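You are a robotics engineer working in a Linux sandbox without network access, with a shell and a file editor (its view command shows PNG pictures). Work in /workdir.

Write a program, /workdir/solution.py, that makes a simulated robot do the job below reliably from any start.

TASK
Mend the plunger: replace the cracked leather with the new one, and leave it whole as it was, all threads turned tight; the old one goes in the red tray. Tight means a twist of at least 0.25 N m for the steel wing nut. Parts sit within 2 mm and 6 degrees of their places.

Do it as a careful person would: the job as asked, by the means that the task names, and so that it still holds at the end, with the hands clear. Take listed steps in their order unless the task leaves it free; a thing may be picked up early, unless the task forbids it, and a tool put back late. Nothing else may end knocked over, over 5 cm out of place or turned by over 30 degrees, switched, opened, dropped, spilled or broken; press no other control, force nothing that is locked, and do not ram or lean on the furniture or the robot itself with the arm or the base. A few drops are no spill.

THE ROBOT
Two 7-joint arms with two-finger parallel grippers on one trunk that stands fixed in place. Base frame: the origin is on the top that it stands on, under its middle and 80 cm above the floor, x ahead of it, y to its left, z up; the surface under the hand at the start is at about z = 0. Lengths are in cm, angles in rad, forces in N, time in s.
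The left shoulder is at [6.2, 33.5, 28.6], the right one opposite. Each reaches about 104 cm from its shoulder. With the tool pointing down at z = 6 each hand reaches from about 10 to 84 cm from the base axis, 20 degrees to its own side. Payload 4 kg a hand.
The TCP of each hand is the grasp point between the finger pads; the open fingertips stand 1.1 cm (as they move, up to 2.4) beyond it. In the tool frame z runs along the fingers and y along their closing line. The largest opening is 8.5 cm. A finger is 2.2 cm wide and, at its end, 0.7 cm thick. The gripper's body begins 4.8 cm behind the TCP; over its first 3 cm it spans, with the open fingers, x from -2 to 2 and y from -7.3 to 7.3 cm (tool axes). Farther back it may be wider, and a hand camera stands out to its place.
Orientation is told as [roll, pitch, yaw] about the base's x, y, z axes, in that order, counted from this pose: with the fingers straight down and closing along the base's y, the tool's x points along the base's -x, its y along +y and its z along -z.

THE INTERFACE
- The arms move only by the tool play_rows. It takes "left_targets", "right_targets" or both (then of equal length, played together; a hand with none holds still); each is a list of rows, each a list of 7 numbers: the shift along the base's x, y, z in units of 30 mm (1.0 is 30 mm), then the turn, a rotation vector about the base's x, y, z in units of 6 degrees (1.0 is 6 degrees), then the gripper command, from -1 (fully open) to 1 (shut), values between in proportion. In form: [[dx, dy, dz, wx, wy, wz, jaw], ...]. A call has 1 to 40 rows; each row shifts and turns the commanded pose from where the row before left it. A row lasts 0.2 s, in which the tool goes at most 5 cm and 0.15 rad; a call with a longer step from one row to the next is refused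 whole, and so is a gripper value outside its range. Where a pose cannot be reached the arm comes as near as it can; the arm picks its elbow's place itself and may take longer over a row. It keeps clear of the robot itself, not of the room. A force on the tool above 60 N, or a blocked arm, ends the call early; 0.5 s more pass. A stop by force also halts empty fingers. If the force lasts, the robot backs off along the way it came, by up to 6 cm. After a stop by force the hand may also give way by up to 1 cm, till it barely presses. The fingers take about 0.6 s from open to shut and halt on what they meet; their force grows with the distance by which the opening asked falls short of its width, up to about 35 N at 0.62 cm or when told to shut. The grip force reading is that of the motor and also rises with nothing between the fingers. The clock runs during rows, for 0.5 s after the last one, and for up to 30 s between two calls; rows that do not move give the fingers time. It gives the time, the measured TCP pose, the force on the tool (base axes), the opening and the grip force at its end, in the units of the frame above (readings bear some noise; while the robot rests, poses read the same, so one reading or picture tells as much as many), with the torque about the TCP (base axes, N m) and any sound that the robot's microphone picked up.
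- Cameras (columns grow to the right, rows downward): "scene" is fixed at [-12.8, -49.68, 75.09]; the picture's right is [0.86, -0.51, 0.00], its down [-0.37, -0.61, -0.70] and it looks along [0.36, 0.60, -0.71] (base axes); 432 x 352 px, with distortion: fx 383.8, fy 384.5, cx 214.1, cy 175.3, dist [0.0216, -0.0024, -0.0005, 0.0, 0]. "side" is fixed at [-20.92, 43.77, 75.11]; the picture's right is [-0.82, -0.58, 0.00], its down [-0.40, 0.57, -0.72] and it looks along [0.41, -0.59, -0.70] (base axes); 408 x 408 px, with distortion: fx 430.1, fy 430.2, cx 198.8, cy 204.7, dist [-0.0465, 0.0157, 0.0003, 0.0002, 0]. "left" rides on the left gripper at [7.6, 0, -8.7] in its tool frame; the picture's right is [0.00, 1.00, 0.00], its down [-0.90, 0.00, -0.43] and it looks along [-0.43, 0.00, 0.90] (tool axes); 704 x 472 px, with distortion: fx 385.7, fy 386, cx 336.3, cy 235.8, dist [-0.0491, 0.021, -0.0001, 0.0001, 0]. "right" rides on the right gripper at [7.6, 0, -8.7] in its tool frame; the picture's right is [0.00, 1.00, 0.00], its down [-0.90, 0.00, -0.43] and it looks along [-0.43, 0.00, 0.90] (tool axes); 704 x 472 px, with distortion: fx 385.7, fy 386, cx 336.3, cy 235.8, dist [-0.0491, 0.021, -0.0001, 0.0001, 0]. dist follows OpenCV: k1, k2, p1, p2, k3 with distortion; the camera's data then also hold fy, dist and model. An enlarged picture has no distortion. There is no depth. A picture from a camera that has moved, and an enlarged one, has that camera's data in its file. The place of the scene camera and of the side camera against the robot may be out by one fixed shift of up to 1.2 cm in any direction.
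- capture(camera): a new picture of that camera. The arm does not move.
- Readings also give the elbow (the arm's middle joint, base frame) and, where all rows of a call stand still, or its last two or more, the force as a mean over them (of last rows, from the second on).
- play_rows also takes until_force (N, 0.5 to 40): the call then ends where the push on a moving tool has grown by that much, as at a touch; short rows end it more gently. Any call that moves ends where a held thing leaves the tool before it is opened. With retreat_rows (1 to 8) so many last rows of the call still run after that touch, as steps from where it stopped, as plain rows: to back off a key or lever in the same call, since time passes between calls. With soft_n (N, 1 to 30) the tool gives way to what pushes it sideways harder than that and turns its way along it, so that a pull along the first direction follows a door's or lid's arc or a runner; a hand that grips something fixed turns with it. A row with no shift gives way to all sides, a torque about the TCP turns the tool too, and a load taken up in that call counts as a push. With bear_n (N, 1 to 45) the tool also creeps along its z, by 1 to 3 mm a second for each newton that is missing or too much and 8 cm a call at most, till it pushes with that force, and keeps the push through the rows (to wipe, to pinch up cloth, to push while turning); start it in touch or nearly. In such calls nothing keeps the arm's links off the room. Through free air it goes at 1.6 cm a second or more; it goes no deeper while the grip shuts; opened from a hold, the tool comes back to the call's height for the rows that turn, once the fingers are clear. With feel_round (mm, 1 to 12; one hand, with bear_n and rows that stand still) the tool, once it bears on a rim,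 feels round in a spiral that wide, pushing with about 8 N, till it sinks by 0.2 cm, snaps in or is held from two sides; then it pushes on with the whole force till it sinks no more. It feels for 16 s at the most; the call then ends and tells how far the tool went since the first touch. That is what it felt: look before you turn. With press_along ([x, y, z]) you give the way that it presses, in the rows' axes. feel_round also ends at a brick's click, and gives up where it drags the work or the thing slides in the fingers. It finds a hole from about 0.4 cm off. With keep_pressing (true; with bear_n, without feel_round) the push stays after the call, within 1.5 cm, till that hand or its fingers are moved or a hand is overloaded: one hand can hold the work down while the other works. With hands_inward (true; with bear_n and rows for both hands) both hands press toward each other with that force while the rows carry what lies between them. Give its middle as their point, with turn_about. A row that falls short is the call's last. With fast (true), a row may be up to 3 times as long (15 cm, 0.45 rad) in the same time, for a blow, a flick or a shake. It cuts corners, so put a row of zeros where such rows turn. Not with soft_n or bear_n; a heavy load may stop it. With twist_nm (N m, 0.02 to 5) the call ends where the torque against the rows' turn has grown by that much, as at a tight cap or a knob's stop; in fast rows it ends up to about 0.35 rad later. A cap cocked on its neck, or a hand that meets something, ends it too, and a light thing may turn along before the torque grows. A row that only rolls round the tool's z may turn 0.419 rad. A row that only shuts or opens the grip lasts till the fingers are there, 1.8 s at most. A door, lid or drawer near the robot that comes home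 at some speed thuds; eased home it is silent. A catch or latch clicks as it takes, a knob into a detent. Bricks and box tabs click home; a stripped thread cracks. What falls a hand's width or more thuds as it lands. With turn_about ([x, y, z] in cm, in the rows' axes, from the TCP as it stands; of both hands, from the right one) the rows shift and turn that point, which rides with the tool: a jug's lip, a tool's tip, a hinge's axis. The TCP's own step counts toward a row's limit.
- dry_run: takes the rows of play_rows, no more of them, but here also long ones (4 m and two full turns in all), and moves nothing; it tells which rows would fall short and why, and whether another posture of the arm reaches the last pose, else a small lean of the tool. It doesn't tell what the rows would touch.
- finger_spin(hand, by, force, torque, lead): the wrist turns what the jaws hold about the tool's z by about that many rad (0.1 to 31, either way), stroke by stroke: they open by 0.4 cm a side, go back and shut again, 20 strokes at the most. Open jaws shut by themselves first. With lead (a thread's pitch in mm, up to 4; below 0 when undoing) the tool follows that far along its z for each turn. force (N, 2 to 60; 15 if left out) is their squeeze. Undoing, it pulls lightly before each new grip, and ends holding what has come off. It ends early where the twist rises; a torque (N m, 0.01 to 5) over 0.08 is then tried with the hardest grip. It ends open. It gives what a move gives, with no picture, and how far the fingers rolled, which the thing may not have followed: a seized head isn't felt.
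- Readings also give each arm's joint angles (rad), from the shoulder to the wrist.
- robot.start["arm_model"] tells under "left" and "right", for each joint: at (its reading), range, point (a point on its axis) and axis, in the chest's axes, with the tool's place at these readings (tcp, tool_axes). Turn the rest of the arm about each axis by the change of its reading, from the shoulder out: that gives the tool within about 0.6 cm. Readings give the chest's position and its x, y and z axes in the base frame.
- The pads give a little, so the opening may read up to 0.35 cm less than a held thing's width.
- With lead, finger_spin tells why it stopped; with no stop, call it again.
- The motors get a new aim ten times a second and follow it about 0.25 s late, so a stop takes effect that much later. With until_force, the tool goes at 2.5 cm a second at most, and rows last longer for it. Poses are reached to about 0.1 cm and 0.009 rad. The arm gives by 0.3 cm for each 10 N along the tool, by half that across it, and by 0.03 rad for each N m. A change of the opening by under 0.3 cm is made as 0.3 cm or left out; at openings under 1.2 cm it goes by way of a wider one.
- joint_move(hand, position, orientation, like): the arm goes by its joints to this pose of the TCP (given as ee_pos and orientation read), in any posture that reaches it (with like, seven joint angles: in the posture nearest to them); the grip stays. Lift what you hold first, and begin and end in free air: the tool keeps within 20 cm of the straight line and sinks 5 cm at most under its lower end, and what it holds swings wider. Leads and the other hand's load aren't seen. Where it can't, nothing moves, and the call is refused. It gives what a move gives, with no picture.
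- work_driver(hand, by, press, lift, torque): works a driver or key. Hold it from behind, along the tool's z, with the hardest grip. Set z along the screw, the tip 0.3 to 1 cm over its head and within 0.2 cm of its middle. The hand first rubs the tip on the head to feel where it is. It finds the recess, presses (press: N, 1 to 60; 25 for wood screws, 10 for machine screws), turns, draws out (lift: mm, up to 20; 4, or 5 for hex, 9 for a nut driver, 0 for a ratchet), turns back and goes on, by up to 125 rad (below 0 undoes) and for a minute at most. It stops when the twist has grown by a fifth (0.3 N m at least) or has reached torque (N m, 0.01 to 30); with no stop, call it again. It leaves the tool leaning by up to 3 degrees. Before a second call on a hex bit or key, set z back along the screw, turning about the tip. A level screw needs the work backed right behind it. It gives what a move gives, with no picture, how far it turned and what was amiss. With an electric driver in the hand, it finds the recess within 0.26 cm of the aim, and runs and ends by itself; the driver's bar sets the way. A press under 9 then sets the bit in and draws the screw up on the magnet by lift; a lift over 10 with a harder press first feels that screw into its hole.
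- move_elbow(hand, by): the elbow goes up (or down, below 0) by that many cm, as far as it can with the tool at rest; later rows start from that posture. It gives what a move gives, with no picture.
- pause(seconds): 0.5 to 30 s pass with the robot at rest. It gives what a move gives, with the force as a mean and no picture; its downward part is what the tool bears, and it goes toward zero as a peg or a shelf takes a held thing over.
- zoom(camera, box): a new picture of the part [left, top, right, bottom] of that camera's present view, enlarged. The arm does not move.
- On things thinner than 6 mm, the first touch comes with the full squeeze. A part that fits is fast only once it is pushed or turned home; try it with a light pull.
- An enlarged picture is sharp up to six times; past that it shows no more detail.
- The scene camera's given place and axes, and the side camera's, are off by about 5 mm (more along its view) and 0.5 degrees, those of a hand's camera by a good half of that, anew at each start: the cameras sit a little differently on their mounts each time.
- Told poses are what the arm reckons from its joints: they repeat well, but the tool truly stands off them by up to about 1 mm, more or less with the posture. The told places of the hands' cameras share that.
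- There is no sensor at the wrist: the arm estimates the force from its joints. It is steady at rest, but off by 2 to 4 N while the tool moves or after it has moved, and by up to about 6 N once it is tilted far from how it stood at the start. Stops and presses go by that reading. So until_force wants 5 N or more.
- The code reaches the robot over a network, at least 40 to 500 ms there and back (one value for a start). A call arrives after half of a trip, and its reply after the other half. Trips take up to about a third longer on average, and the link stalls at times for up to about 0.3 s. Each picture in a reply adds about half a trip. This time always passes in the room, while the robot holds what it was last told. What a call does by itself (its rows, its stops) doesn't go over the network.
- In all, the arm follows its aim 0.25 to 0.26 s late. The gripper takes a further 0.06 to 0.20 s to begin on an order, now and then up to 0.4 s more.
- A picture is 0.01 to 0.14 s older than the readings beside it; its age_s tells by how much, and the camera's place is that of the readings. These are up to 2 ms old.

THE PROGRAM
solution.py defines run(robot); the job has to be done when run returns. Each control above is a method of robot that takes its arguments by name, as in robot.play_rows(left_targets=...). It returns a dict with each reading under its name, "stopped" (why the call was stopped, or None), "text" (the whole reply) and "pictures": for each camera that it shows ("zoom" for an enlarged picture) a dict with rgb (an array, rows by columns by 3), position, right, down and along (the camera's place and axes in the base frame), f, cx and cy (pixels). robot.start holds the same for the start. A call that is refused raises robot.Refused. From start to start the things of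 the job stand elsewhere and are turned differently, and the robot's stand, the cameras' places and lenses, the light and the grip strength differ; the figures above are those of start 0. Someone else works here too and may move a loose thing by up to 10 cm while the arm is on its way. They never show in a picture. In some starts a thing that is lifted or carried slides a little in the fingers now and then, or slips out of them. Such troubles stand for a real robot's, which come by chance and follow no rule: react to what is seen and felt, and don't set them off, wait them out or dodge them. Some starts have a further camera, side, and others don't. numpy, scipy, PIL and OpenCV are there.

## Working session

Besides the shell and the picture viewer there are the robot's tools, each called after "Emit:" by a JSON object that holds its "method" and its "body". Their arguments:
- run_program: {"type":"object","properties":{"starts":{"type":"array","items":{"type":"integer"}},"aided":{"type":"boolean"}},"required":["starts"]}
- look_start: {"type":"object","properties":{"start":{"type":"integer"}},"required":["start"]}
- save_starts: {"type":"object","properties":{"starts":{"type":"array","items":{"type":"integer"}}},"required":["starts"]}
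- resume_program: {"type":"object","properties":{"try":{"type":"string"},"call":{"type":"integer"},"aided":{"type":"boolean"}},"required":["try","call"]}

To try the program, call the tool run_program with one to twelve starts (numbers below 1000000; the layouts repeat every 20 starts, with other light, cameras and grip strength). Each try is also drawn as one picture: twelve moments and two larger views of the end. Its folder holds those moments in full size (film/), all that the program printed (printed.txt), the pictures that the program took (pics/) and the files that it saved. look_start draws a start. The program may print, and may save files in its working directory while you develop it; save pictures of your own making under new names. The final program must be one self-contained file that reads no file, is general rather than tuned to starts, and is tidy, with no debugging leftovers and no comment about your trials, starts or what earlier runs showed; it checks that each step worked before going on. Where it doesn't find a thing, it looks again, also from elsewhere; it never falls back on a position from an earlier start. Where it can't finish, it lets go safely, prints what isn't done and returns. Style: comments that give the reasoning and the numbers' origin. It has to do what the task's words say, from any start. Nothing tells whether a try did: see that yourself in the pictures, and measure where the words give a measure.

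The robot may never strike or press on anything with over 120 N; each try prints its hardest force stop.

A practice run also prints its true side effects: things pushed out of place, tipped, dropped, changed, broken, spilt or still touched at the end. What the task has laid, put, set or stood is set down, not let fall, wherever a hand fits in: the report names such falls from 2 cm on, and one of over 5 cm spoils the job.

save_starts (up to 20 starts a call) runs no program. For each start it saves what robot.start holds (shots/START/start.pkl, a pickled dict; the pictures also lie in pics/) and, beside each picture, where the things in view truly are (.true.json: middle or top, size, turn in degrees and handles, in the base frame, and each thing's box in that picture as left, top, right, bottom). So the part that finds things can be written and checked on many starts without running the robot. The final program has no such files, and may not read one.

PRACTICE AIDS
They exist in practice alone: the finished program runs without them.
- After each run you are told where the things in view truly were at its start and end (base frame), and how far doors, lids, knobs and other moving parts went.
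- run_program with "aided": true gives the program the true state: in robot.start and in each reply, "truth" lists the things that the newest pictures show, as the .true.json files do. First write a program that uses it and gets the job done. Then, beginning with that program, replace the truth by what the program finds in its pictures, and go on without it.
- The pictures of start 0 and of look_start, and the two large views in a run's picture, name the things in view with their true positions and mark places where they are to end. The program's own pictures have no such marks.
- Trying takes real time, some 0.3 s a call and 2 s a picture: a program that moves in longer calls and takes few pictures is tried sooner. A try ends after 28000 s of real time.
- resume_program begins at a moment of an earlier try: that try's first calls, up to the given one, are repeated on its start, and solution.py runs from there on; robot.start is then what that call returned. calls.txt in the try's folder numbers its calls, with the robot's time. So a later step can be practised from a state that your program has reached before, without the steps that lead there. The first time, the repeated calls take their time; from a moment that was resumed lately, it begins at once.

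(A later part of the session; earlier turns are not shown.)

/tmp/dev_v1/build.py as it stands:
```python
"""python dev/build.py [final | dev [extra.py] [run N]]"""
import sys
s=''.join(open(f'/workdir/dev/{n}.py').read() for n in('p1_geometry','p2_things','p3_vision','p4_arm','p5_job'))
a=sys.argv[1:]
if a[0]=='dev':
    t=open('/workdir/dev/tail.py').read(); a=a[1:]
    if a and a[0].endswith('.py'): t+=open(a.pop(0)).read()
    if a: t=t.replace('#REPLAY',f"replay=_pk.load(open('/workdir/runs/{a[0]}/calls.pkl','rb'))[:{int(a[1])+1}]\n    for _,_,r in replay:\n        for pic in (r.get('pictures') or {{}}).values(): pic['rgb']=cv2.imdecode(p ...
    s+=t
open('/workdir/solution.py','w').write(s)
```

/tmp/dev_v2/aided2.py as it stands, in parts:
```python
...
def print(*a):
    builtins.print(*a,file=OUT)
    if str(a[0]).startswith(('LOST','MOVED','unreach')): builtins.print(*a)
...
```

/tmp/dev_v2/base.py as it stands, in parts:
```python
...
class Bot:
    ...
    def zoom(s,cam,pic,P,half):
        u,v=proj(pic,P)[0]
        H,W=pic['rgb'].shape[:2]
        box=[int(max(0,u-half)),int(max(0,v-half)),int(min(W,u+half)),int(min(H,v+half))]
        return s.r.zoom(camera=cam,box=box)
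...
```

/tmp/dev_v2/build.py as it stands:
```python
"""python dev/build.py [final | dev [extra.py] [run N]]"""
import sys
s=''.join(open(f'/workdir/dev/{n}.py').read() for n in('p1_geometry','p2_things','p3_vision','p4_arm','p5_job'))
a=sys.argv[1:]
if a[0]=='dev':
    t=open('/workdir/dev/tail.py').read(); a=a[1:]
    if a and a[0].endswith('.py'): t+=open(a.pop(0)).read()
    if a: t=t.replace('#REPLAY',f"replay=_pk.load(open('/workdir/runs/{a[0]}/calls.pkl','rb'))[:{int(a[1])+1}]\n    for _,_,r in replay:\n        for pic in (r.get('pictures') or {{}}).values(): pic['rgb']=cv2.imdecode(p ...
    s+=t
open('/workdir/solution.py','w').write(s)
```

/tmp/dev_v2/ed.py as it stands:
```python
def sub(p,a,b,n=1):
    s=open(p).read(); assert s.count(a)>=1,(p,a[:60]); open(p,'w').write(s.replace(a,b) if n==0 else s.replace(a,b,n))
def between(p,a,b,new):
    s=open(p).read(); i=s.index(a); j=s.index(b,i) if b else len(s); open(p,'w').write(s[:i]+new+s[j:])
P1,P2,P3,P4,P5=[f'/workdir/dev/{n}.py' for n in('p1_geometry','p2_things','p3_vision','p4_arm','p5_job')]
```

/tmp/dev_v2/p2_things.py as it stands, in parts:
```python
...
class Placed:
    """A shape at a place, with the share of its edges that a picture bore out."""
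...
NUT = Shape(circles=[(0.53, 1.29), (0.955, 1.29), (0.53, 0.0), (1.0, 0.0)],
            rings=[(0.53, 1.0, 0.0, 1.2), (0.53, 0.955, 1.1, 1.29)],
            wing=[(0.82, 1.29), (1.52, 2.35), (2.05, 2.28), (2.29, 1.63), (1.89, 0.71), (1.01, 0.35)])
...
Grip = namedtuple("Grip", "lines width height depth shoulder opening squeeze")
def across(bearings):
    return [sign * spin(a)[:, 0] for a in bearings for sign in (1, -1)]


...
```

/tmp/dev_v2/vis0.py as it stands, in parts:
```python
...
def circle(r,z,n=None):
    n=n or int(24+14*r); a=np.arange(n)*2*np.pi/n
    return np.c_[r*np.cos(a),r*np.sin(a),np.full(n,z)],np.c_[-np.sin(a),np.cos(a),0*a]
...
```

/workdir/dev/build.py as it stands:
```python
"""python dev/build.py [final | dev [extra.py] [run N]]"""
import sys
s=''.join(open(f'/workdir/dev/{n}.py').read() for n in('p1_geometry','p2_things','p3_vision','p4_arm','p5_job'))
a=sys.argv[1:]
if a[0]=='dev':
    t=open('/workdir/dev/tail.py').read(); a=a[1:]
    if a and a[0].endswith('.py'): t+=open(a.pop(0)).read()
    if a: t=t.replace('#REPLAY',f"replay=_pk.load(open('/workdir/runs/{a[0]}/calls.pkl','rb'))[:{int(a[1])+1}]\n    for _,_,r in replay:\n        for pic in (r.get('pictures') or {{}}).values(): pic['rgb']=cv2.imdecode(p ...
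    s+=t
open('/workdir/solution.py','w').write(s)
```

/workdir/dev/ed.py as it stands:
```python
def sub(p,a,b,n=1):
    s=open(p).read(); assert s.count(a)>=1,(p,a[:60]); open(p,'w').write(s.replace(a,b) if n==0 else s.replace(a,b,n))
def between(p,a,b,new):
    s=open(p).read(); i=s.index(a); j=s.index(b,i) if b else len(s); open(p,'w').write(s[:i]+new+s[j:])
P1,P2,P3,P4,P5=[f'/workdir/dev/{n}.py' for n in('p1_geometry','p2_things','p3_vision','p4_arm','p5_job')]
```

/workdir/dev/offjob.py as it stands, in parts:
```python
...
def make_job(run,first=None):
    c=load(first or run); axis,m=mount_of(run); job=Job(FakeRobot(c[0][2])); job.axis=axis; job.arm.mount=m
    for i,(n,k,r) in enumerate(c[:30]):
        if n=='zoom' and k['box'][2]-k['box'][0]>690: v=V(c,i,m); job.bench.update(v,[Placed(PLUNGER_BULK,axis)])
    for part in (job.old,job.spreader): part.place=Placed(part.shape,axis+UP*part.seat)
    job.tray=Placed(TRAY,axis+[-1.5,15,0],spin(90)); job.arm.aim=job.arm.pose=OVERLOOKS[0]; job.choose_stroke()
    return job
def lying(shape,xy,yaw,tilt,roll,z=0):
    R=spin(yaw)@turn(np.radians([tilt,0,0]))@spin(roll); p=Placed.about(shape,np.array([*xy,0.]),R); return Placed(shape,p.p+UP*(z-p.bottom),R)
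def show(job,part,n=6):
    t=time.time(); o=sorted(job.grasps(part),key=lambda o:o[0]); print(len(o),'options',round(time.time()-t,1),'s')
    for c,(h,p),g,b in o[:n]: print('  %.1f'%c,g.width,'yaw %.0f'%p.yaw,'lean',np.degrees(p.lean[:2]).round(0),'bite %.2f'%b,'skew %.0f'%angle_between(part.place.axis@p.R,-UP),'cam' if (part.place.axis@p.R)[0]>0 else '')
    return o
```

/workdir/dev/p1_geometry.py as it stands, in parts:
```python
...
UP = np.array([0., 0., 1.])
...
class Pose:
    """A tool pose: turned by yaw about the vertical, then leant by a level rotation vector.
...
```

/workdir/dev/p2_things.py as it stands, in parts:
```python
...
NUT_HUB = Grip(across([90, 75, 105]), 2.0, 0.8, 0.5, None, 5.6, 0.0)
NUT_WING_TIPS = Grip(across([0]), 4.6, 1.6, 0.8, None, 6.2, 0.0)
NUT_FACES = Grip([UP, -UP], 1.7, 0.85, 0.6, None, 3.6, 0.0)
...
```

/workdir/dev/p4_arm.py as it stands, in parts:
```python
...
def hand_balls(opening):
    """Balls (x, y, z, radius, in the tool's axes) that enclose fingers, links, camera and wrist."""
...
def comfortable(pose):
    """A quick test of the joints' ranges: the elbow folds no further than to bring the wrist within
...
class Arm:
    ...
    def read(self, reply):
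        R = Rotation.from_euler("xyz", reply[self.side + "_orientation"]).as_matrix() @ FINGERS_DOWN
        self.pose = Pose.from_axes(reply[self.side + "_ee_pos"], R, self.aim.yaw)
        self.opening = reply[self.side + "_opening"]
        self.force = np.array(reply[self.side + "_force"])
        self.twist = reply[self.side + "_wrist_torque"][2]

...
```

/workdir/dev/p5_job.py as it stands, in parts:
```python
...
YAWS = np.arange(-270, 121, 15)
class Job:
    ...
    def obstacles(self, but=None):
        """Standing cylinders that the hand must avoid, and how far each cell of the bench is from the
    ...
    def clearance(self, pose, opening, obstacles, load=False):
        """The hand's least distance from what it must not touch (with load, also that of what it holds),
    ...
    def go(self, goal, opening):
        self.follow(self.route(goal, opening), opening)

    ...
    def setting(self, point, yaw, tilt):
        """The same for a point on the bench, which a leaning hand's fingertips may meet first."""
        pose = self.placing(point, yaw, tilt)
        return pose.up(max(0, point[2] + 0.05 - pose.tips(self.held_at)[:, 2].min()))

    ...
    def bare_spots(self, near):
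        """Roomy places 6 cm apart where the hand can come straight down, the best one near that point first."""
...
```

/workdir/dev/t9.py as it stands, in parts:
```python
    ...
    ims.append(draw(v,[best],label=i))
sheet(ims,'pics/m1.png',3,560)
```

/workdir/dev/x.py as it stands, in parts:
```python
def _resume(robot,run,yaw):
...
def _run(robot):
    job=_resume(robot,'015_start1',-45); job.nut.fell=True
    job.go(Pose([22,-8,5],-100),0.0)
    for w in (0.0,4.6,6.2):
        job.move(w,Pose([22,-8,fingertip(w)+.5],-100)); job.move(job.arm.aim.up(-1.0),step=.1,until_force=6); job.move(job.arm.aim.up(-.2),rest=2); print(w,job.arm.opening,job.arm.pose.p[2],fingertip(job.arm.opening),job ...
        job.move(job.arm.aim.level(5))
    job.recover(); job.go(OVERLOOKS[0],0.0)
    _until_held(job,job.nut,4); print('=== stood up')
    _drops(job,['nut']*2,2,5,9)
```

```bash
cd /workdir && python - <<'E'
exec(open('/workdir/dev/ed.py').read())
sub(P2,'NUT_WING_TIPS = Grip(across([0]), 4.6, 1.6, 0.8,','NUT_WING_TIPS = Grip(across([0]), 4.6, 1.6, 1.0,')
exec(open('/workdir/dev/offjob.py').read())
job=make_job('015_start1')
job.nut.place=lying(NUT,(21.4,-8.5),-108,90,-19); o=show(job,job.nut,6)
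c,(h,p),g,b=o[0]
job.arm.aim=job.arm.pose=p; job.held,job.grip,job.held_at=job.nut,g,g.width; pl=job.nut.place; job.nut.place=None
job.in_hand=Placed(NUT,(pl.p-p.p)@p.R,p.R.T@pl.R)
obs=job.obstacles(); spots=job.bare_spots(job.axis); print(spots)
for pt in spots:
  for tilt in (20,30,40):
    print(pt,tilt,' '.join('%d:%s'%(yaw,('%.1f'%job.clearance(q,6.2,obs)[0] if comfortable(q) else '-')) for yaw in YAWS for q in [job.setting(pt,yaw,tilt)] if comfortable(q)))
q=job.setting(spots[0],30,30); print(q.p,np.degrees(q.lean)); B=hand_balls(6.2); print(np.c_[B,(q.p+B[:,:3]@q.R.T)[:,2]-B[:,3]])
im=np.zeros(job.bench.bare.shape+(3,),np.uint8); im[job.bench.bare]=(90,140,190); im[job.bench.red]=(0,0,255); im[job.bench.green]=(0,160,0); im[job.bench.clutter]=255
cv2.imwrite('pics/m1.png',cv2.resize(im[::-1,::-1],None,fx=3,fy=3,interpolation=0))
E
```

```text
19 options 0.1 s
  9.4 4.6 yaw -18 lean [0. 0.] bite 0.15 skew 90 cam
  10.0 4.6 yaw -18 lean [0. 0.] bite 0.15 skew 90 cam
  10.2 4.6 yaw -18 lean [0. 0.] bite 0.15 skew 90 cam
  10.2 4.6 yaw -18 lean [-2. -5.] bite 0.11 skew 85 cam
  10.7 4.6 yaw -18 lean [-2. -5.] bite 0.06 skew 85 cam
  11.4 4.6 yaw -18 lean [2. 5.] bite 0.11 skew 95 cam
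[array([22.25,  2.25,  0.  ]), array([21.5 , -8.25,  0.  ]), array([22., 16.,  0.]), array([ 26.75, -11.25,   0.  ]), array([21., 22.,  0.]), array([14. , 24.5,  0. ])]
[22.25  2.25  0.  ] 20 -210:-1.0 -195:-1.0 -180:-1.0 -165:-1.0 -150:-1.0 -75:-1.0 -60:-1.0 -45:-1.0 -30:-1.0 -15:-1.0 0:-1.0 15:-1.0
[22.25  2.25  0.  ] 30 -225:-1.0 -210:-1.0 -195:-1.0 -180:-1.0 -165:-1.0 -150:-1.0 -75:-1.0 -60:-1.0 -45:-1.0 -30:-1.0 -15:-1.0 0:-1.0 15:-1.0 30:-1.0 45:-1.0
[22.25  2.25  0.  ] 40 -225:-2.8 -210:-2.0 -195:-2.9 -180:-4.0 -165:-5.1 -75:-1.2 -60:-4.2 -45:-9.2 -30:-13.1 -15:-15.6 0:-16.4 15:-15.6 30:-13.1 45:-9.2 60:-4.2 75:-3.0
[21.5  -8.25  0.  ] 20 -210:-1.0 -195:-1.0 -180:-1.0 -165:-1.0 -75:-1.0 -60:-1.0 -45:-1.0 -30:-1.0 -15:-1.0 0:-1.0 15:-1.0 30:-1.0 45:-1.0 60:-1.0 75:-1.0
[21.5  -8.25  0.  ] 30 -210:-1.0 -195:-1.0 -180:-1.0 -60:-1.0 -45:-1.0 -30:-1.0 -15:-1.0 0:-1.0 15:-1.0 30:-1.0 45:-1.0 60:-1.0 75:-1.0
[21.5  -8.25  0.  ] 40 -225:-5.7 -210:-5.6 -195:-3.6 -180:-2.5 -60:-3.4 -45:-8.5 -30:-12.4 -15:-14.8 0:-15.6 15:-14.8 30:-12.4 45:-8.5 60:-3.4 75:-0.6
[22. 16.  0.] 20 -210:-1.0 -195:-1.0 -180:-1.0 -165:-1.0 -150:-1.0 -135:-1.0 -120:-1.0 -105:-1.0 -90:-1.0 -75:-1.0 -60:-1.0 -45:-1.0 -30:-1.0 -15:-1.0 0:-1.0
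[22. 16.  0.] 30 -225:-1.0 -210:-1.0 -195:-1.0 -180:-1.0 -165:-1.0 -150:-1.0 -135:-1.0 -120:-1.0 -105:-1.0 -90:-1.0 -75:-1.0 -60:-1.0 -45:-1.0 -30:-1.0 -15:-1.0 0:-1.0
[22. 16.  0.] 40 -225:-8.0 -210:-2.2 -195:-2.1 -180:-1.6 -165:-0.9 -150:-2.5 -135:-3.0 -120:-2.7 -105:-1.0 -90:-0.7 -75:-2.2 -60:-3.9 -45:-9.0 -30:-12.9 -15:-15.3 0:-16.1 15:-15.3
[ 26.75 -11.25   0.  ] 20 -225:-1.0 -210:-1.0 -195:-1.0 -180:-1.0 -90:-1.0 -75:-1.0 -60:-1.0 -45:-1.0 -30:-1.0 -15:-1.0 0:-1.0 15:-1.0 30:-1.0 45:-1.0 60:-1.0
[ 26.75 -11.25   0.  ] 30 -225:-1.0 -210:-1.0 -195:-1.0 -180:-1.0 -75:-1.0 -60:-1.0 -45:-1.0 -30:-1.0 -15:-1.0 0:-1.0 15:-1.0 30:-1.0 45:-1.0 60:-1.0
[ 26.75 -11.25   0.  ] 40 -240:-0.5 -225:-2.4 -210:-2.4 -195:-1.2 -75:-3.0 -60:-8.7 -45:-13.7 -30:-17.6 -15:-18.1 0:-18.1 15:-18.1 30:-17.6 45:-13.7 60:-8.7
[21. 22.  0.] 20 -195:-1.0 -180:-1.0 -165:-1.0 -150:-1.0 -135:-1.0 -120:-1.0 -105:-1.0 -90:-1.0 -75:-1.0 -60:-1.0 -45:-1.0 -30:-1.0 -15:-1.0
[21. 22.  0.] 30 -210:-1.0 -195:-1.0 -180:-1.0 -165:-1.0 -150:-1.0 -135:-1.0 -120:-1.0 -105:-1.0 -90:-1.0 -75:-1.0 -60:-1.0 -45:-1.0 -30:-1.0 -15:-1.0 0:-1.0
[21. 22.  0.] 40 -210:-6.9 -195:-2.1 -180:-0.5 -165:-2.8 -150:-2.5 -135:-2.5 -120:-3.0 -105:-1.5 -90:0.2 -75:-1.2 -60:-2.9 -45:-8.0 -30:-11.9 -15:-14.3 0:-15.1
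[14.  24.5  0. ] 20 -195:-1.0 -180:-1.0 -165:-1.0 -150:-1.0 -135:-1.0 -120:-1.0 -105:-1.0 -90:-1.0 -75:-1.0 -60:-1.0 -45:-1.0 -30:-1.0 -15:-1.0 0:-1.0
[14.  24.5  0. ] 30 -195:-1.0 -180:-1.0 -165:-1.0 -150:-1.0 -135:-1.0 -120:-1.0 -105:-1.0 -90:-1.0 -75:-1.0 -60:-1.0 -45:-1.0 -30:-1.0 -15:-1.0 0:-1.0
[14.  24.5  0. ] 40 -210:-5.6 -195:-2.8 -180:-2.0 -165:-0.8 -150:-2.0 -135:-3.0 -120:-2.6 -105:-0.5 -90:-2.0 -75:-3.0 -60:-1.8 -45:-1.0 -30:-4.9 -15:-7.3 0:-8.1 15:-7.3
[23.01  2.69  2.52] [-30.    51.96   0.  ]
[[  0.     0.    -8.5    4.     2.77]
 [ -4.5    0.    -7.     3.    -0.88]
 [  7.8    0.    -9.8    2.8   11.37]
 [  0.     0.   -13.     4.7    4.32]
 [  0.     0.   -18.     4.7    6.82]
 [  0.     0.   -23.     4.7    9.32]
 [  0.     0.   -27.     4.7   11.32]
 [  0.     0.   -31.     4.7   13.32]
 [ -0.6    3.45   1.34   0.5    0.83]
 [  0.6    3.45   1.34   0.5    1.87]
 [  0.     3.7   -0.46   1.2    1.55]
 [  0.     3.8   -2.46   1.4    2.35]
 [  0.     5.1   -3.26   1.4    2.75]
 [  0.     4.65  -6.3    2.1    3.57]
 [  5.5    2.3  -14.     2.5   11.78]
 [ -0.6   -3.45   1.34   0.5    0.83]
 [  0.6   -3.45   1.34   0.5    1.87]
 [  0.    -3.7   -0.46   1.2    1.55]
 [  0.    -3.8   -2.46   1.4    2.35]
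 [  0.    -5.1   -3.26   1.4    2.75]
 [  0.    -4.65  -6.3    2.1    3.57]
 [  5.5   -2.3  -14.     2.5   11.78]]
```

View /workdir/pics/m1.png

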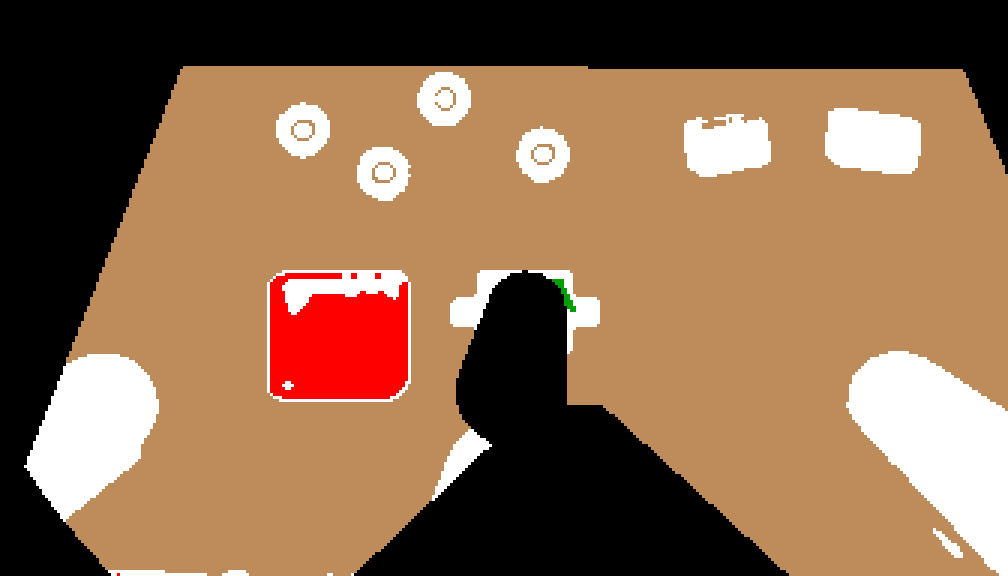

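```bash
cd /workdir && (cat dev/x_resume.py; cat <<'E'
def _run(robot):
    job=_resume(robot,'015_start1',-45)
    out=[]
    for yaw in (-30,-120,-210):
        job.go(Pose([24,-2,14],yaw),6.2)
        pose=job.arm.pose; pic=robot.start['pictures']['scene'] if 'scene' in robot.start.get('pictures',{}) else None
        r=robot.capture(camera='scene'); pic=r['pictures']['scene']; A=np.array([pic['right'],pic['down'],pic['along']]).T
        q=(pose.p+UP*9-pic['position'])@A; u=np.array([pic['cx'],pic['cy']])+pic['f']*q[:2]/q[2]
        pic=robot.zoom(camera='scene',box=[int(u[0]-60),int(u[1]-60),int(u[0]+60),int(u[1]+60)])['pictures']['zoom']
        im=cv2.resize(pic['rgb'][:,:,::-1],None,fx=2,fy=2); A=np.array([pic['right'],pic['down'],pic['along']]).T; im2=im.copy()
        for b in hand_balls(6.2):
            q=(pose.p+pose.R@b[:3]-pic['position'])@A; u=2*(np.array([pic['cx'],pic['cy']])+pic['f']*q[:2]/q[2])
            cv2.circle(im2,(int(u[0]),int(u[1])),int(2*pic['f']*b[3]/q[2]),(255,0,255),1)
        out.append(np.vstack([im,im2]))
    cv2.imwrite('hand_side.png',np.hstack(out))
E
) > dev/x.py; python dev/build.py dev dev/x.py
```

```text
(no output)
```

Emit:
{"method": "resume_program", "body": {"try": "runs/015_start1", "call": 117}}

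```text
start 1: the program ran to its end; ended at 286 s after 18 calls; force stops 0; side effects: none; picture: runs/021_start1/film.png
truly, at the start (base frame, cm): new leather middle [2.5, -20.1, 0.9], turned 116.0 degrees; brass spreader middle [14.0, -2.0, 8.1], turned -90.0 degrees; steel wing nut middle [14.0, -2.0, 10.8], turned -90.0 degrees; cracked leather middle [14.0, -2.0, 7.1], turned -90.0 degrees; scrap tray top [12.5, 13.0, 0.4], turned -90.0 degrees; flower press crank middle [43.0, 6.0, 28.4], turned to 0.0 degrees (shut 0.0, open 1800.0); flower press platen middle [49.0, 6.0, 11.5], slid to 0.0 (shut 0.0, open 8.6); olive soap cake middle [28.0, -29.0, 2.0], turned -98.0 degrees; 50 gram weight middle [41.0, -34.0, 1.4], turned -90.0 degrees; daisy head middle [31.5, 4.5, 0.7], turned -10.0 degrees; 20 gram weight middle [41.0, -28.5, 1.0], turned -90.0 degrees; 100 gram weight middle [41.0, -39.5, 1.8], turned -90.0 degrees; 20 gram weight middle [41.0, -23.0, 1.0], turned -90.0 degrees; daisy head middle [29.0, 16.0, 0.7], turned -90.0 degrees; beeswax block middle [28.0, -18.0, 1.9], turned -80.0 degrees; daisy head middle [25.5, 9.5, 0.7], turned -50.0 degrees
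truly, at the end (base frame, cm): new leather middle [2.5, -20.1, 0.9], turned 116.0 degrees; brass spreader middle [14.0, -2.0, 8.1], turned -90.0 degrees; steel wing nut middle [22.5, 1.4, 0.9], turned -135.0 degrees; cracked leather middle [14.0, -2.0, 7.1], turned -90.0 degrees; scrap tray top [12.5, 13.0, 0.4], turned -90.0 degrees; daisy head middle [27.7, -4.2, 0.7], turned 30.0 degrees; daisy head middle [31.5, 4.5, 0.7], turned -10.0 degrees; daisy head middle [25.5, 9.5, 0.7], turned -50.0 degrees; beeswax block middle [28.0, -18.0, 1.9], turned -80.0 degrees; daisy head middle [29.0, 16.0, 0.7], turned -90.0 degrees; red tray middle [12.5, 13.0, 0.9], turned -90.0 degrees; flower press crank middle [43.0, 6.0, 28.4], turned to 0.0 degrees (shut 0.0, open 1800.0); flower press platen middle [49.0, 6.0, 11.5], slid to 0.0 (shut 0.0, open 8.6); olive soap cake middle [28.0, -29.0, 2.0], turned -98.0 degrees; nutcracker lever middle [53.8, 54.0, 20.8], turned to 0.0 degrees (shut 0.0, open 93.0); 50 gram weight middle [41.0, -34.0, 1.4], turned -90.0 degrees
truly, parts that move: flower press crank turns from 0 (shut) to 1800 (open) degrees: 0 at the start, 0 to 0 on the way, 0 at the end; flower press platen slides from 0 (shut) to 86 (open) mm: 0 at the start, 0 to 0 on the way, 0 at the end; nutcracker lever turns from 0 (shut) to 93 (open) degrees: 0 at the start, 0 to 0 on the way, 0 at the end
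```

```bash
cd /workdir && ls runs/021_start1; python -c "
import cv2;i=cv2.imread('runs/021_start1/hand_side.png');print(i.shape);cv2.imwrite('pics/m1.png',cv2.resize(i,None,fx=1700/i.shape[1],fy=1700/i.shape[1],interpolation=cv2.INTER_AREA))"
```

```text
calls.pkl
calls.txt
film
film.png
hand_side.png
pics
printed.txt
solution.py
steps.txt
(1396, 2592, 3)
```

View /workdir/pics/m1.png

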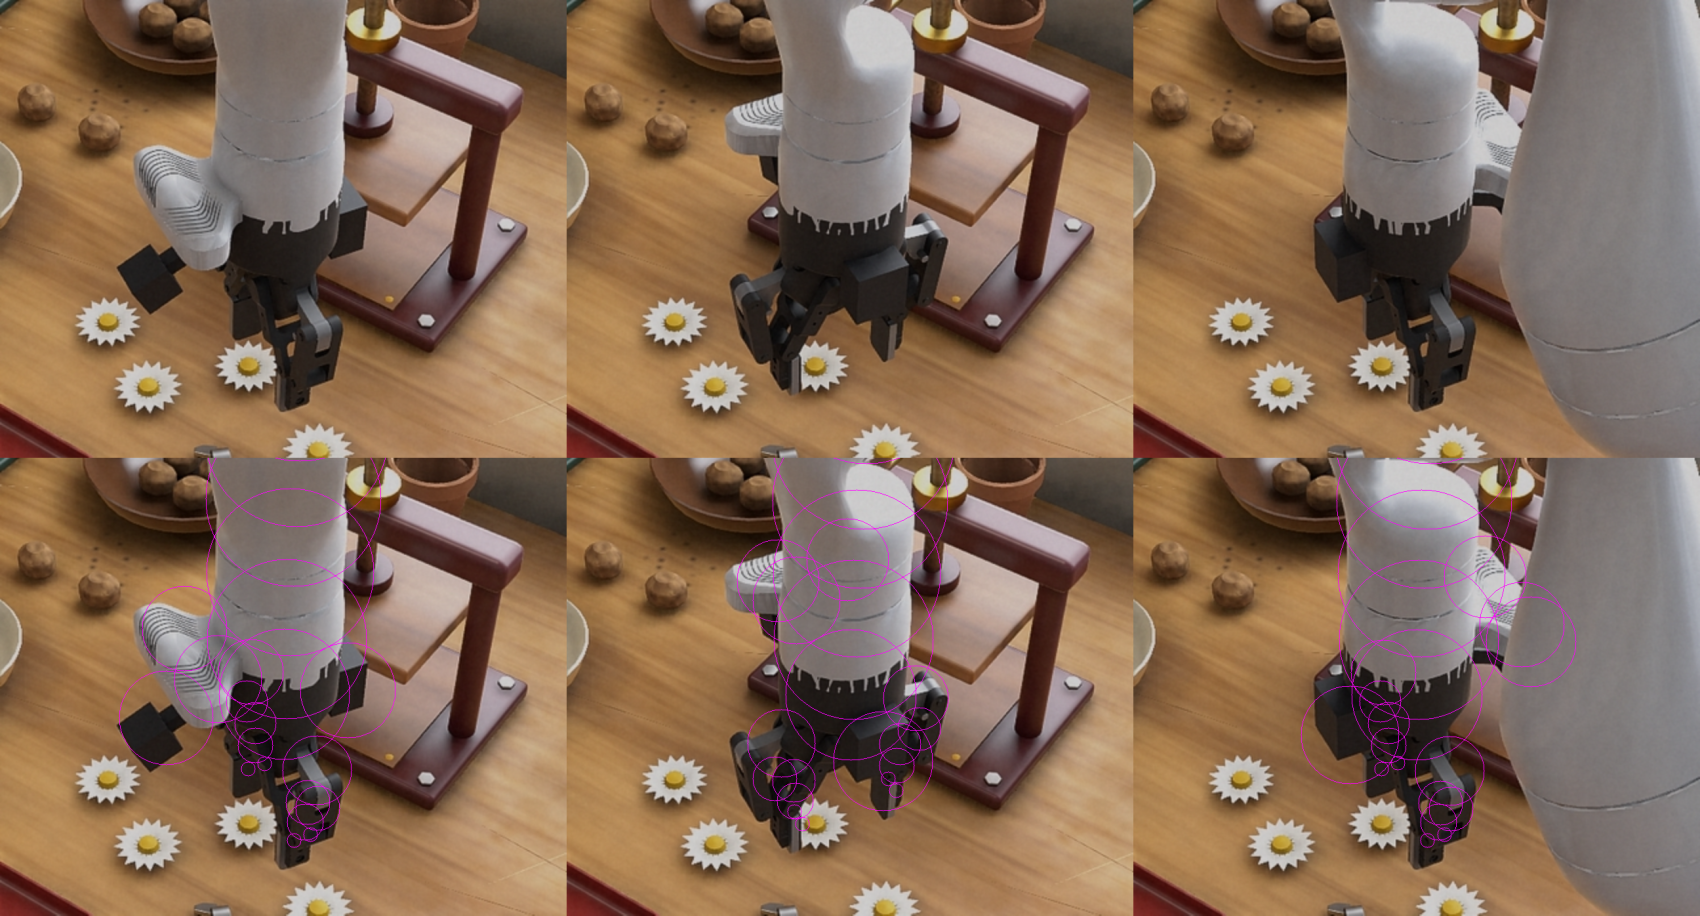

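```bash
cd /workdir && wc -l dev/p*.py && cat dev/p1_geometry.py dev/p2_things.py
```

```text
  123 dev/p1_geometry.py
  172 dev/p2_things.py
  206 dev/p3_vision.py
  173 dev/p4_arm.py
  803 dev/p5_job.py
 1477 total
"""Mend the plunger: wing nut off, spreader off, cracked leather into the red tray,
new leather on, spreader on, wing nut on and tight.

The right hand does the work and its camera does all the looking.  Every part is round, so
each is found by laying a model of its circles over the edges in a picture.  Lengths are in
cm, in the base frame; yaw, pitch and tilt are in degrees.  The parts' sizes were measured
in close pictures; where the things stand is found anew by looking.
"""
from collections import namedtuple
from itertools import islice

import cv2
import numpy as np
from scipy.spatial.transform import Rotation

UP = np.array([0., 0., 1.])
FINGERS_DOWN = np.diag([-1., 1., -1.])      # the tool's axes at orientation [0, 0, 0]


class Trouble(Exception):
    """A step did not go as planned; it may be tried again after a new look."""


class GiveUp(Exception):
    """The job cannot be finished."""


# ---------------------------------------------------------------- geometry

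def turn(rotvec):
    return Rotation.from_rotvec(rotvec).as_matrix()


def spin(degrees):
    return turn(UP * np.radians(degrees))


def swing(a, b):
    """The shortest rotation vector that takes unit vector a to b."""
    normal = np.cross(a, b)
    sine = np.linalg.norm(normal)
    return normal * np.arctan2(sine, a @ b) / sine if sine > 1e-9 else np.zeros(3)


def angle_between(a, b):
    return np.degrees(np.arccos(np.clip(a @ b, -1, 1)))


def bearing(vector):
    return np.degrees(np.arctan2(vector[1], vector[0]))


def apart(a, b):
    """Distance as seen from above."""
    return np.linalg.norm((np.asarray(a) - b)[..., :2], axis=-1)


def grid(xs, ys, zs):
    return np.stack(np.meshgrid(xs, ys, zs, indexing="ij"), -1).reshape(-1, 3)


def around(reach, step):
    """Offsets from -reach to reach, with 0 among them."""
    count = int(round(reach / step))
    return np.arange(-count, count + 1) * step


def fingertip(opening):
    """How far the fingertips stand beyond the TCP.  They ride on 5.7 cm links, which gives
    the stated 1.1 cm when open and 2.4 cm when shut."""
    return np.sqrt(5.715 ** 2 - (opening / 2 - 0.56) ** 2) - 3.28


class Pose:
    """A tool pose: turned by yaw about the vertical, then leant by a level rotation vector.
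    Yaw is not wrapped, so it also tells which way round the wrist has to go."""

    def __init__(self, p, yaw, lean=(0, 0, 0)):
        self.p, self.yaw, self.lean = np.array(p, float), float(yaw), np.array(lean, float)
        self.R = turn(self.lean) @ spin(yaw) @ FINGERS_DOWN

    @staticmethod
    def from_axes(p, R, near_yaw):
        lean = swing(-UP, R[:, 2])
        yaw = bearing((turn(-lean) @ R @ FINGERS_DOWN)[:, 0])
        return Pose(p, near_yaw + (yaw - near_yaw + 180) % 360 - 180, lean)

    @staticmethod
    def leaning(p, yaw, roll, pitch):
        """With the jaws' closing line rolled off the level, and pitched about that line."""
        R = Rotation.from_euler("ZXY", [yaw, roll, pitch], degrees=True).as_matrix() @ FINGERS_DOWN
        return Pose.from_axes(p, R, yaw)

    def at(self, p):
        return Pose(p, self.yaw, self.lean)

    def up(self, rise):
        return self.at(self.p + UP * rise)

    def level(self, z):
        return self.up(z - self.p[2])

    def off(self, other):
        """How far it is off the other, in cm; a turn counts as at 10 cm from the TCP."""
        return np.linalg.norm(self.p - other.p) + 7 * np.linalg.norm(self.R - other.R)

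    def tips(self, opening):
        """The outer corners of the 2.2 x 0.7 cm fingertips."""
        half = opening / 2 + 0.5
        return self.p + grid([-1.1, 1.1], [-half, half], [fingertip(opening)]) @ self.R.T

    def toward(self, other, share):
        return Pose(self.p + share * (other.p - self.p), self.yaw + share * (other.yaw - self.yaw),
                    self.lean + share * (other.lean - self.lean))

    def steps_to(self, other, step=3.0, roll=22.0):
        """Poses a row apart.  A row may turn 0.15 rad (8 degrees are used), or 0.419 rad
        where it only rolls round the tool's z."""
        way = np.linalg.norm(other.p - self.p)
        swept = abs(other.yaw - self.yaw) + np.degrees(np.linalg.norm(other.lean - self.lean))
        rolls = way < 0.2 and max(np.linalg.norm(self.lean), np.linalg.norm(other.lean)) < 0.002
        count = int(np.ceil(max(way / step, swept / (roll if rolls else min(roll, 8)), 0.5) - 1e-6))
        return [self.toward(other, (i + 1) / count) for i in range(count)]


# ---------------------------------------------------------------- the things

class Shape:
    """A thing's sharp edges (points with tangents) and the solids that may hide them.
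    Its origin is the middle of its underside and z is its axis.

    circles: (radius, z); lines: lists of corners; rings: (inner radius, outer radius,
    bottom, top); wing: the convex outline (radius, z) of two wings along x."""

    WING_FACE = 0.185                       # half a wing's thickness

    def __init__(self, circles=(), lines=(), rings=(), wing=None):
        self.rings, self.wing = rings, None if wing is None else np.array(wing)
        self.round = wing is None and not lines
        lines, points, tangents = list(lines), [], []
        if wing is not None:
            lines += [[(side * r, face * self.WING_FACE, z) for r, z in wing]
                      for side in (1, -1) for face in (1, -1)]
        for radius, z in circles:
            a = np.linspace(0, 2 * np.pi, int(24 + 14 * radius), endpoint=False)
            points.append(np.c_[radius * np.cos(a), radius * np.sin(a), np.full_like(a, z)])
            tangents.append(np.c_[-np.sin(a), np.cos(a), np.zeros_like(a)])
        for corners in map(np.array, lines):
            for a, b in zip(corners, corners[1:]):
                length = np.linalg.norm(b - a)
                count = int(np.ceil(length / 0.3))
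                points.append(a + np.outer((np.arange(count) + 0.5) / count, b - a))
                tangents.append(np.tile((b - a) / length, (count, 1)))
        self.points, self.tangents = np.vstack(points), np.vstack(tangents)
        self.middle = UP * (self.points[:, 2].min() + self.points[:, 2].max()) / 2
        self.size = np.linalg.norm(self.points - self.middle, axis=1).max()
        block = self.middle + grid(*[around(self.size, self.size / 11)] * 3)
        self.body = block[self.inside(block)]       # points all through it, at which its colour is read

    def inside(self, q):
        """Solids count 0.3 mm smaller than they are, so that they don't hide their own edges."""
        radius, z = np.hypot(q[..., 0], q[..., 1]), q[..., 2]
        hit = np.zeros(z.shape, bool)
        for inner, outer, bottom, top in self.rings:
            hit |= ((radius > inner + 0.03) | (inner == 0)) & (radius < outer - 0.03) \
                & (z > bottom + 0.03) & (z < top - 0.03)
        if self.wing is not None:
            in_wing = np.abs(q[..., 1]) < self.WING_FACE - 0.03
            for (r0, z0), (r1, z1) in zip(self.wing, np.roll(self.wing, -1, axis=0)):
                in_wing &= (z1 - z0) * (np.abs(q[..., 0]) - r0) - (r1 - r0) * (z - z0) > 0.03
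            hit |= in_wing
        return hit


class Placed:
    """A shape at a place, with the share of its edges that a picture bore out."""

    def __init__(self, shape, p, R=np.eye(3), score=0.0):
        self.shape, self.p, self.R, self.score = shape, np.array(p, float), R, score
        self.axis = R[:, 2]
        self.tilt = angle_between(self.axis, UP)
        self.middle = self.p + R @ shape.middle
        self.points = self.p + shape.points @ R.T
        self.tangents = shape.tangents @ R.T
        self.bottom = self.points[:, 2].min()

    @staticmethod
    def about(shape, middle, R=np.eye(3), score=0.0):
        return Placed(shape, middle - R @ shape.middle, R, score)

    def pillars(self):
        """Standing cylinders (x, y, radius, top) that cover it."""
        if self.tilt < 5 and self.shape.round:
            return [(*self.p[:2], outer, self.p[2] + top) for _, outer, _, top in self.shape.rings]
        return [(x, y, 0.2, z) for x, y, z in self.points[::3]]

    def hides(self, eye, points):
        """Which of the points it hides from the eye; each line of sight is walked in 1 mm steps."""
        way = (eye - points) / np.linalg.norm(eye - points, axis=-1, keepdims=True)
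        nearest = ((self.middle - points) * way).sum(-1)
        close = np.linalg.norm(points + nearest[..., None] * way - self.middle, axis=-1) < self.shape.size
        walk = nearest[close][:, None] + around(self.shape.size, 0.1)
        q = (points[close][:, None] + walk[..., None] * way[close][:, None] - self.p) @ self.R
        hidden = np.zeros(close.shape, bool)
        hidden[close] = (self.shape.inside(q) & (walk > 0.03)).any(1)
        return hidden


LEATHER = Shape(circles=[(0.575, 0.4), (2.675, 1.7), (2.855, 1.7), (2.48, 0.6), (2.84, 0.6),
                         (0.575, 0.0), (2.55, 0.0)],
                rings=[(0.575, 2.6, 0.0, 0.4), (2.48, 2.84, 0.3, 0.6), (2.66, 2.85, 0.6, 1.7)])
SPREADER = Shape(circles=[(0.55, 3.0), (1.3, 3.0), (1.3, 1.03), (2.39, 0.8), (2.39, 0.35),
                          (0.55, 0.0), (2.1, 0.0)],
                 rings=[(0.55, 1.3, 0.0, 3.0), (0.55, 2.39, 0.3, 0.8), (0.55, 2.1, 0.0, 0.8)])
NUT = Shape(circles=[(0.53, 1.29), (0.955, 1.29), (0.53, 0.0), (1.0, 0.0)],
            rings=[(0.53, 1.0, 0.0, 1.2), (0.53, 0.955, 1.1, 1.29)],
            wing=[(0.82, 1.29), (1.52, 2.35), (2.05, 2.28), (2.29, 1.63), (1.89, 0.71), (1.01, 0.35)])

ROD_TOP = 11.2
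LEATHER_SEAT, SPREADER_SEAT, NUT_SEAT = 6.2, 6.6, 9.6     # undersides, when assembled
NUT_START = 10.5                                          # where the loose nut rests on its thread
PITCH = 0.15                                              # of the right-hand thread
ROD_END = Shape(circles=[(0.4, 0.0), (0.5, -0.1)], rings=[(0, 0.5, -0.2, -0.1), (0, 0.4, -0.2, 0.0)])
ROD = Shape(circles=[(0.4, ROD_TOP), (2.5, LEATHER_SEAT)],
            rings=[(0, 0.5, 6.0, ROD_TOP), (0, 2.5, 5.5, LEATHER_SEAT)])
# The assembled plunger from above: leather's rim, spreader's disc and hub, nut's top face.
PLUNGER = Shape(circles=[(2.855, 7.9), (2.675, 7.9), (2.39, 7.4), (1.3, 7.63), (1.3, 9.6),
                         (0.955, 10.89), (0.53, 10.89), (0.4, ROD_TOP)],
                rings=[(2.66, 2.85, 6.2, 7.9), (0, 2.39, 6.2, 7.4), (0, 1.3, 7.0, 9.6),
                       (0, 0.955, 9.0, 10.89), (0, 0.42, 9.0, ROD_TOP)])
# All that the plunger may cover in a picture, with some margin.
PLUNGER_BULK = Shape(circles=[(3.3, 0.0), (3.3, 12.3)], rings=[(0, 3.3, 0.0, 12.3)])
# The tray's rim is 11 x 10 cm with corners rounded by 1 cm.
TRAY_FLOOR, TRAY_RIM = 0.4, 1.8
TRAY = Shape(lines=[[(-4.5, s * 4.95, 1.65), (4.5, s * 4.95, 1.65)] for s in (1, -1)]
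             + [[(s * 5.45, -4.0, 1.65), (s * 5.45, 4.0, 1.65)] for s in (1, -1)])

# A way to hold a part: the lines (in its own axes) along which the jaws may close, its width
# there, the height on its axis at which the pads meet it, how far the fingertips reach past that,
# the height that they must stay above, and the openings to come in with and to ask for.
Grip = namedtuple("Grip", "lines width height depth shoulder opening squeeze")


def across(bearings):
    return [sign * spin(a)[:, 0] for a in bearings for sign in (1, -1)]


# The pads' friction on the nut carries only about 0.3 N m.  Held across its hub, the wings
# come up against the fingers' edges, which carry well over 1 N m.  Opened to 5.6 cm, the
# fingers clear the 4.6 cm wings all round.
NUT_HUB = Grip(across([90, 75, 105]), 2.0, 0.8, 0.5, None, 5.6, 0.0)
NUT_WING_TIPS = Grip(across([0]), 4.6, 1.6, 1.0, None, 6.2, 0.0)
NUT_FACES = Grip([UP, -UP], 1.7, 0.85, 0.6, None, 3.6, 0.0)
SPREADER_HUB = Grip(across(range(0, 180, 15)), 2.6, 2.3, 0.8, 1.05, 4.5, 0.0)
SPREADER_DISC = Grip(across(range(0, 180, 15)), 4.8, 0.55, 0.6, None, 6.4, 0.0)
# Asked for 4.8 cm, the jaws hold a leather with about 18 N and press it only slightly oval.
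LEATHER_WALL = Grip(across(range(0, 180, 15)), 5.7, 1.15, 0.7, None, 7.0, 4.8)


# Hues (see View.hue) counted from the wood's, and the least share of a part that shows them.
# Steel mirrors the wood in places; the new leather has much the wood's own hue.
Colour = namedtuple("Colour", "low high share")
STEEL = Colour((-0.42, 0.28), (-0.1, 0.7), 0.2)
GREY = Colour((-0.42, 0.25), (-0.05, 0.7), 0.5)
BRASS = Colour((-0.15, -1.5), (0.35, -0.18), 0.4)
TAN = Colour((-0.08, -0.25), (0.3, 0.2), 0.5)


class Part:
    """A loose part, and what is known of it.  rests: the turns, as (tilt about x, roll about its
    axis), in which it tends to lie after a fall."""

    def __init__(self, name, shape, colour, seat, grips, rests):
        self.name, self.shape, self.colour, self.seat, self.grips = name, shape, colour, seat, grips
        self.rests = [turn(np.radians([tilt, 0, 0])) @ spin(roll) for tilt, roll in rests]
        self.place = None           # where it was last seen; None while held or lost
        self.fell = False           # it came to that place by a fall, not by being set down
        self.misses = 0             # tries in a row to take it that came to nothing

    def turns(self, rest, reach=180, step=7.5):
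        """The turns about the vertical that make it look different in that rest."""
        if abs(rest[2, 2]) > 0.99:
            reach = 0 if self.shape.round else min(reach, 90)
        return [spin(yaw) @ rest for yaw in around(reach, step)]

    def all_turns(self):
        """Turns about 15 degrees apart: 200 axes along a golden spiral, and rolls about each."""
        index = np.arange(200) + 0.5
        axes = [spin(137.5 * i) @ [np.sqrt(1 - z * z), 0, z] for i, z in zip(index, 1 - index / 100)]
        rolls = [0] if self.shape.round else range(0, 180, 15)
        return [turn(swing(UP, axis)) @ spin(roll) for axis in axes for roll in rolls]

    def matches(self, hue):
        """Which of the hues, counted from the wood's, are this part's."""
        return ((hue > self.colour.low) & (hue < self.colour.high)).all(-1)
```

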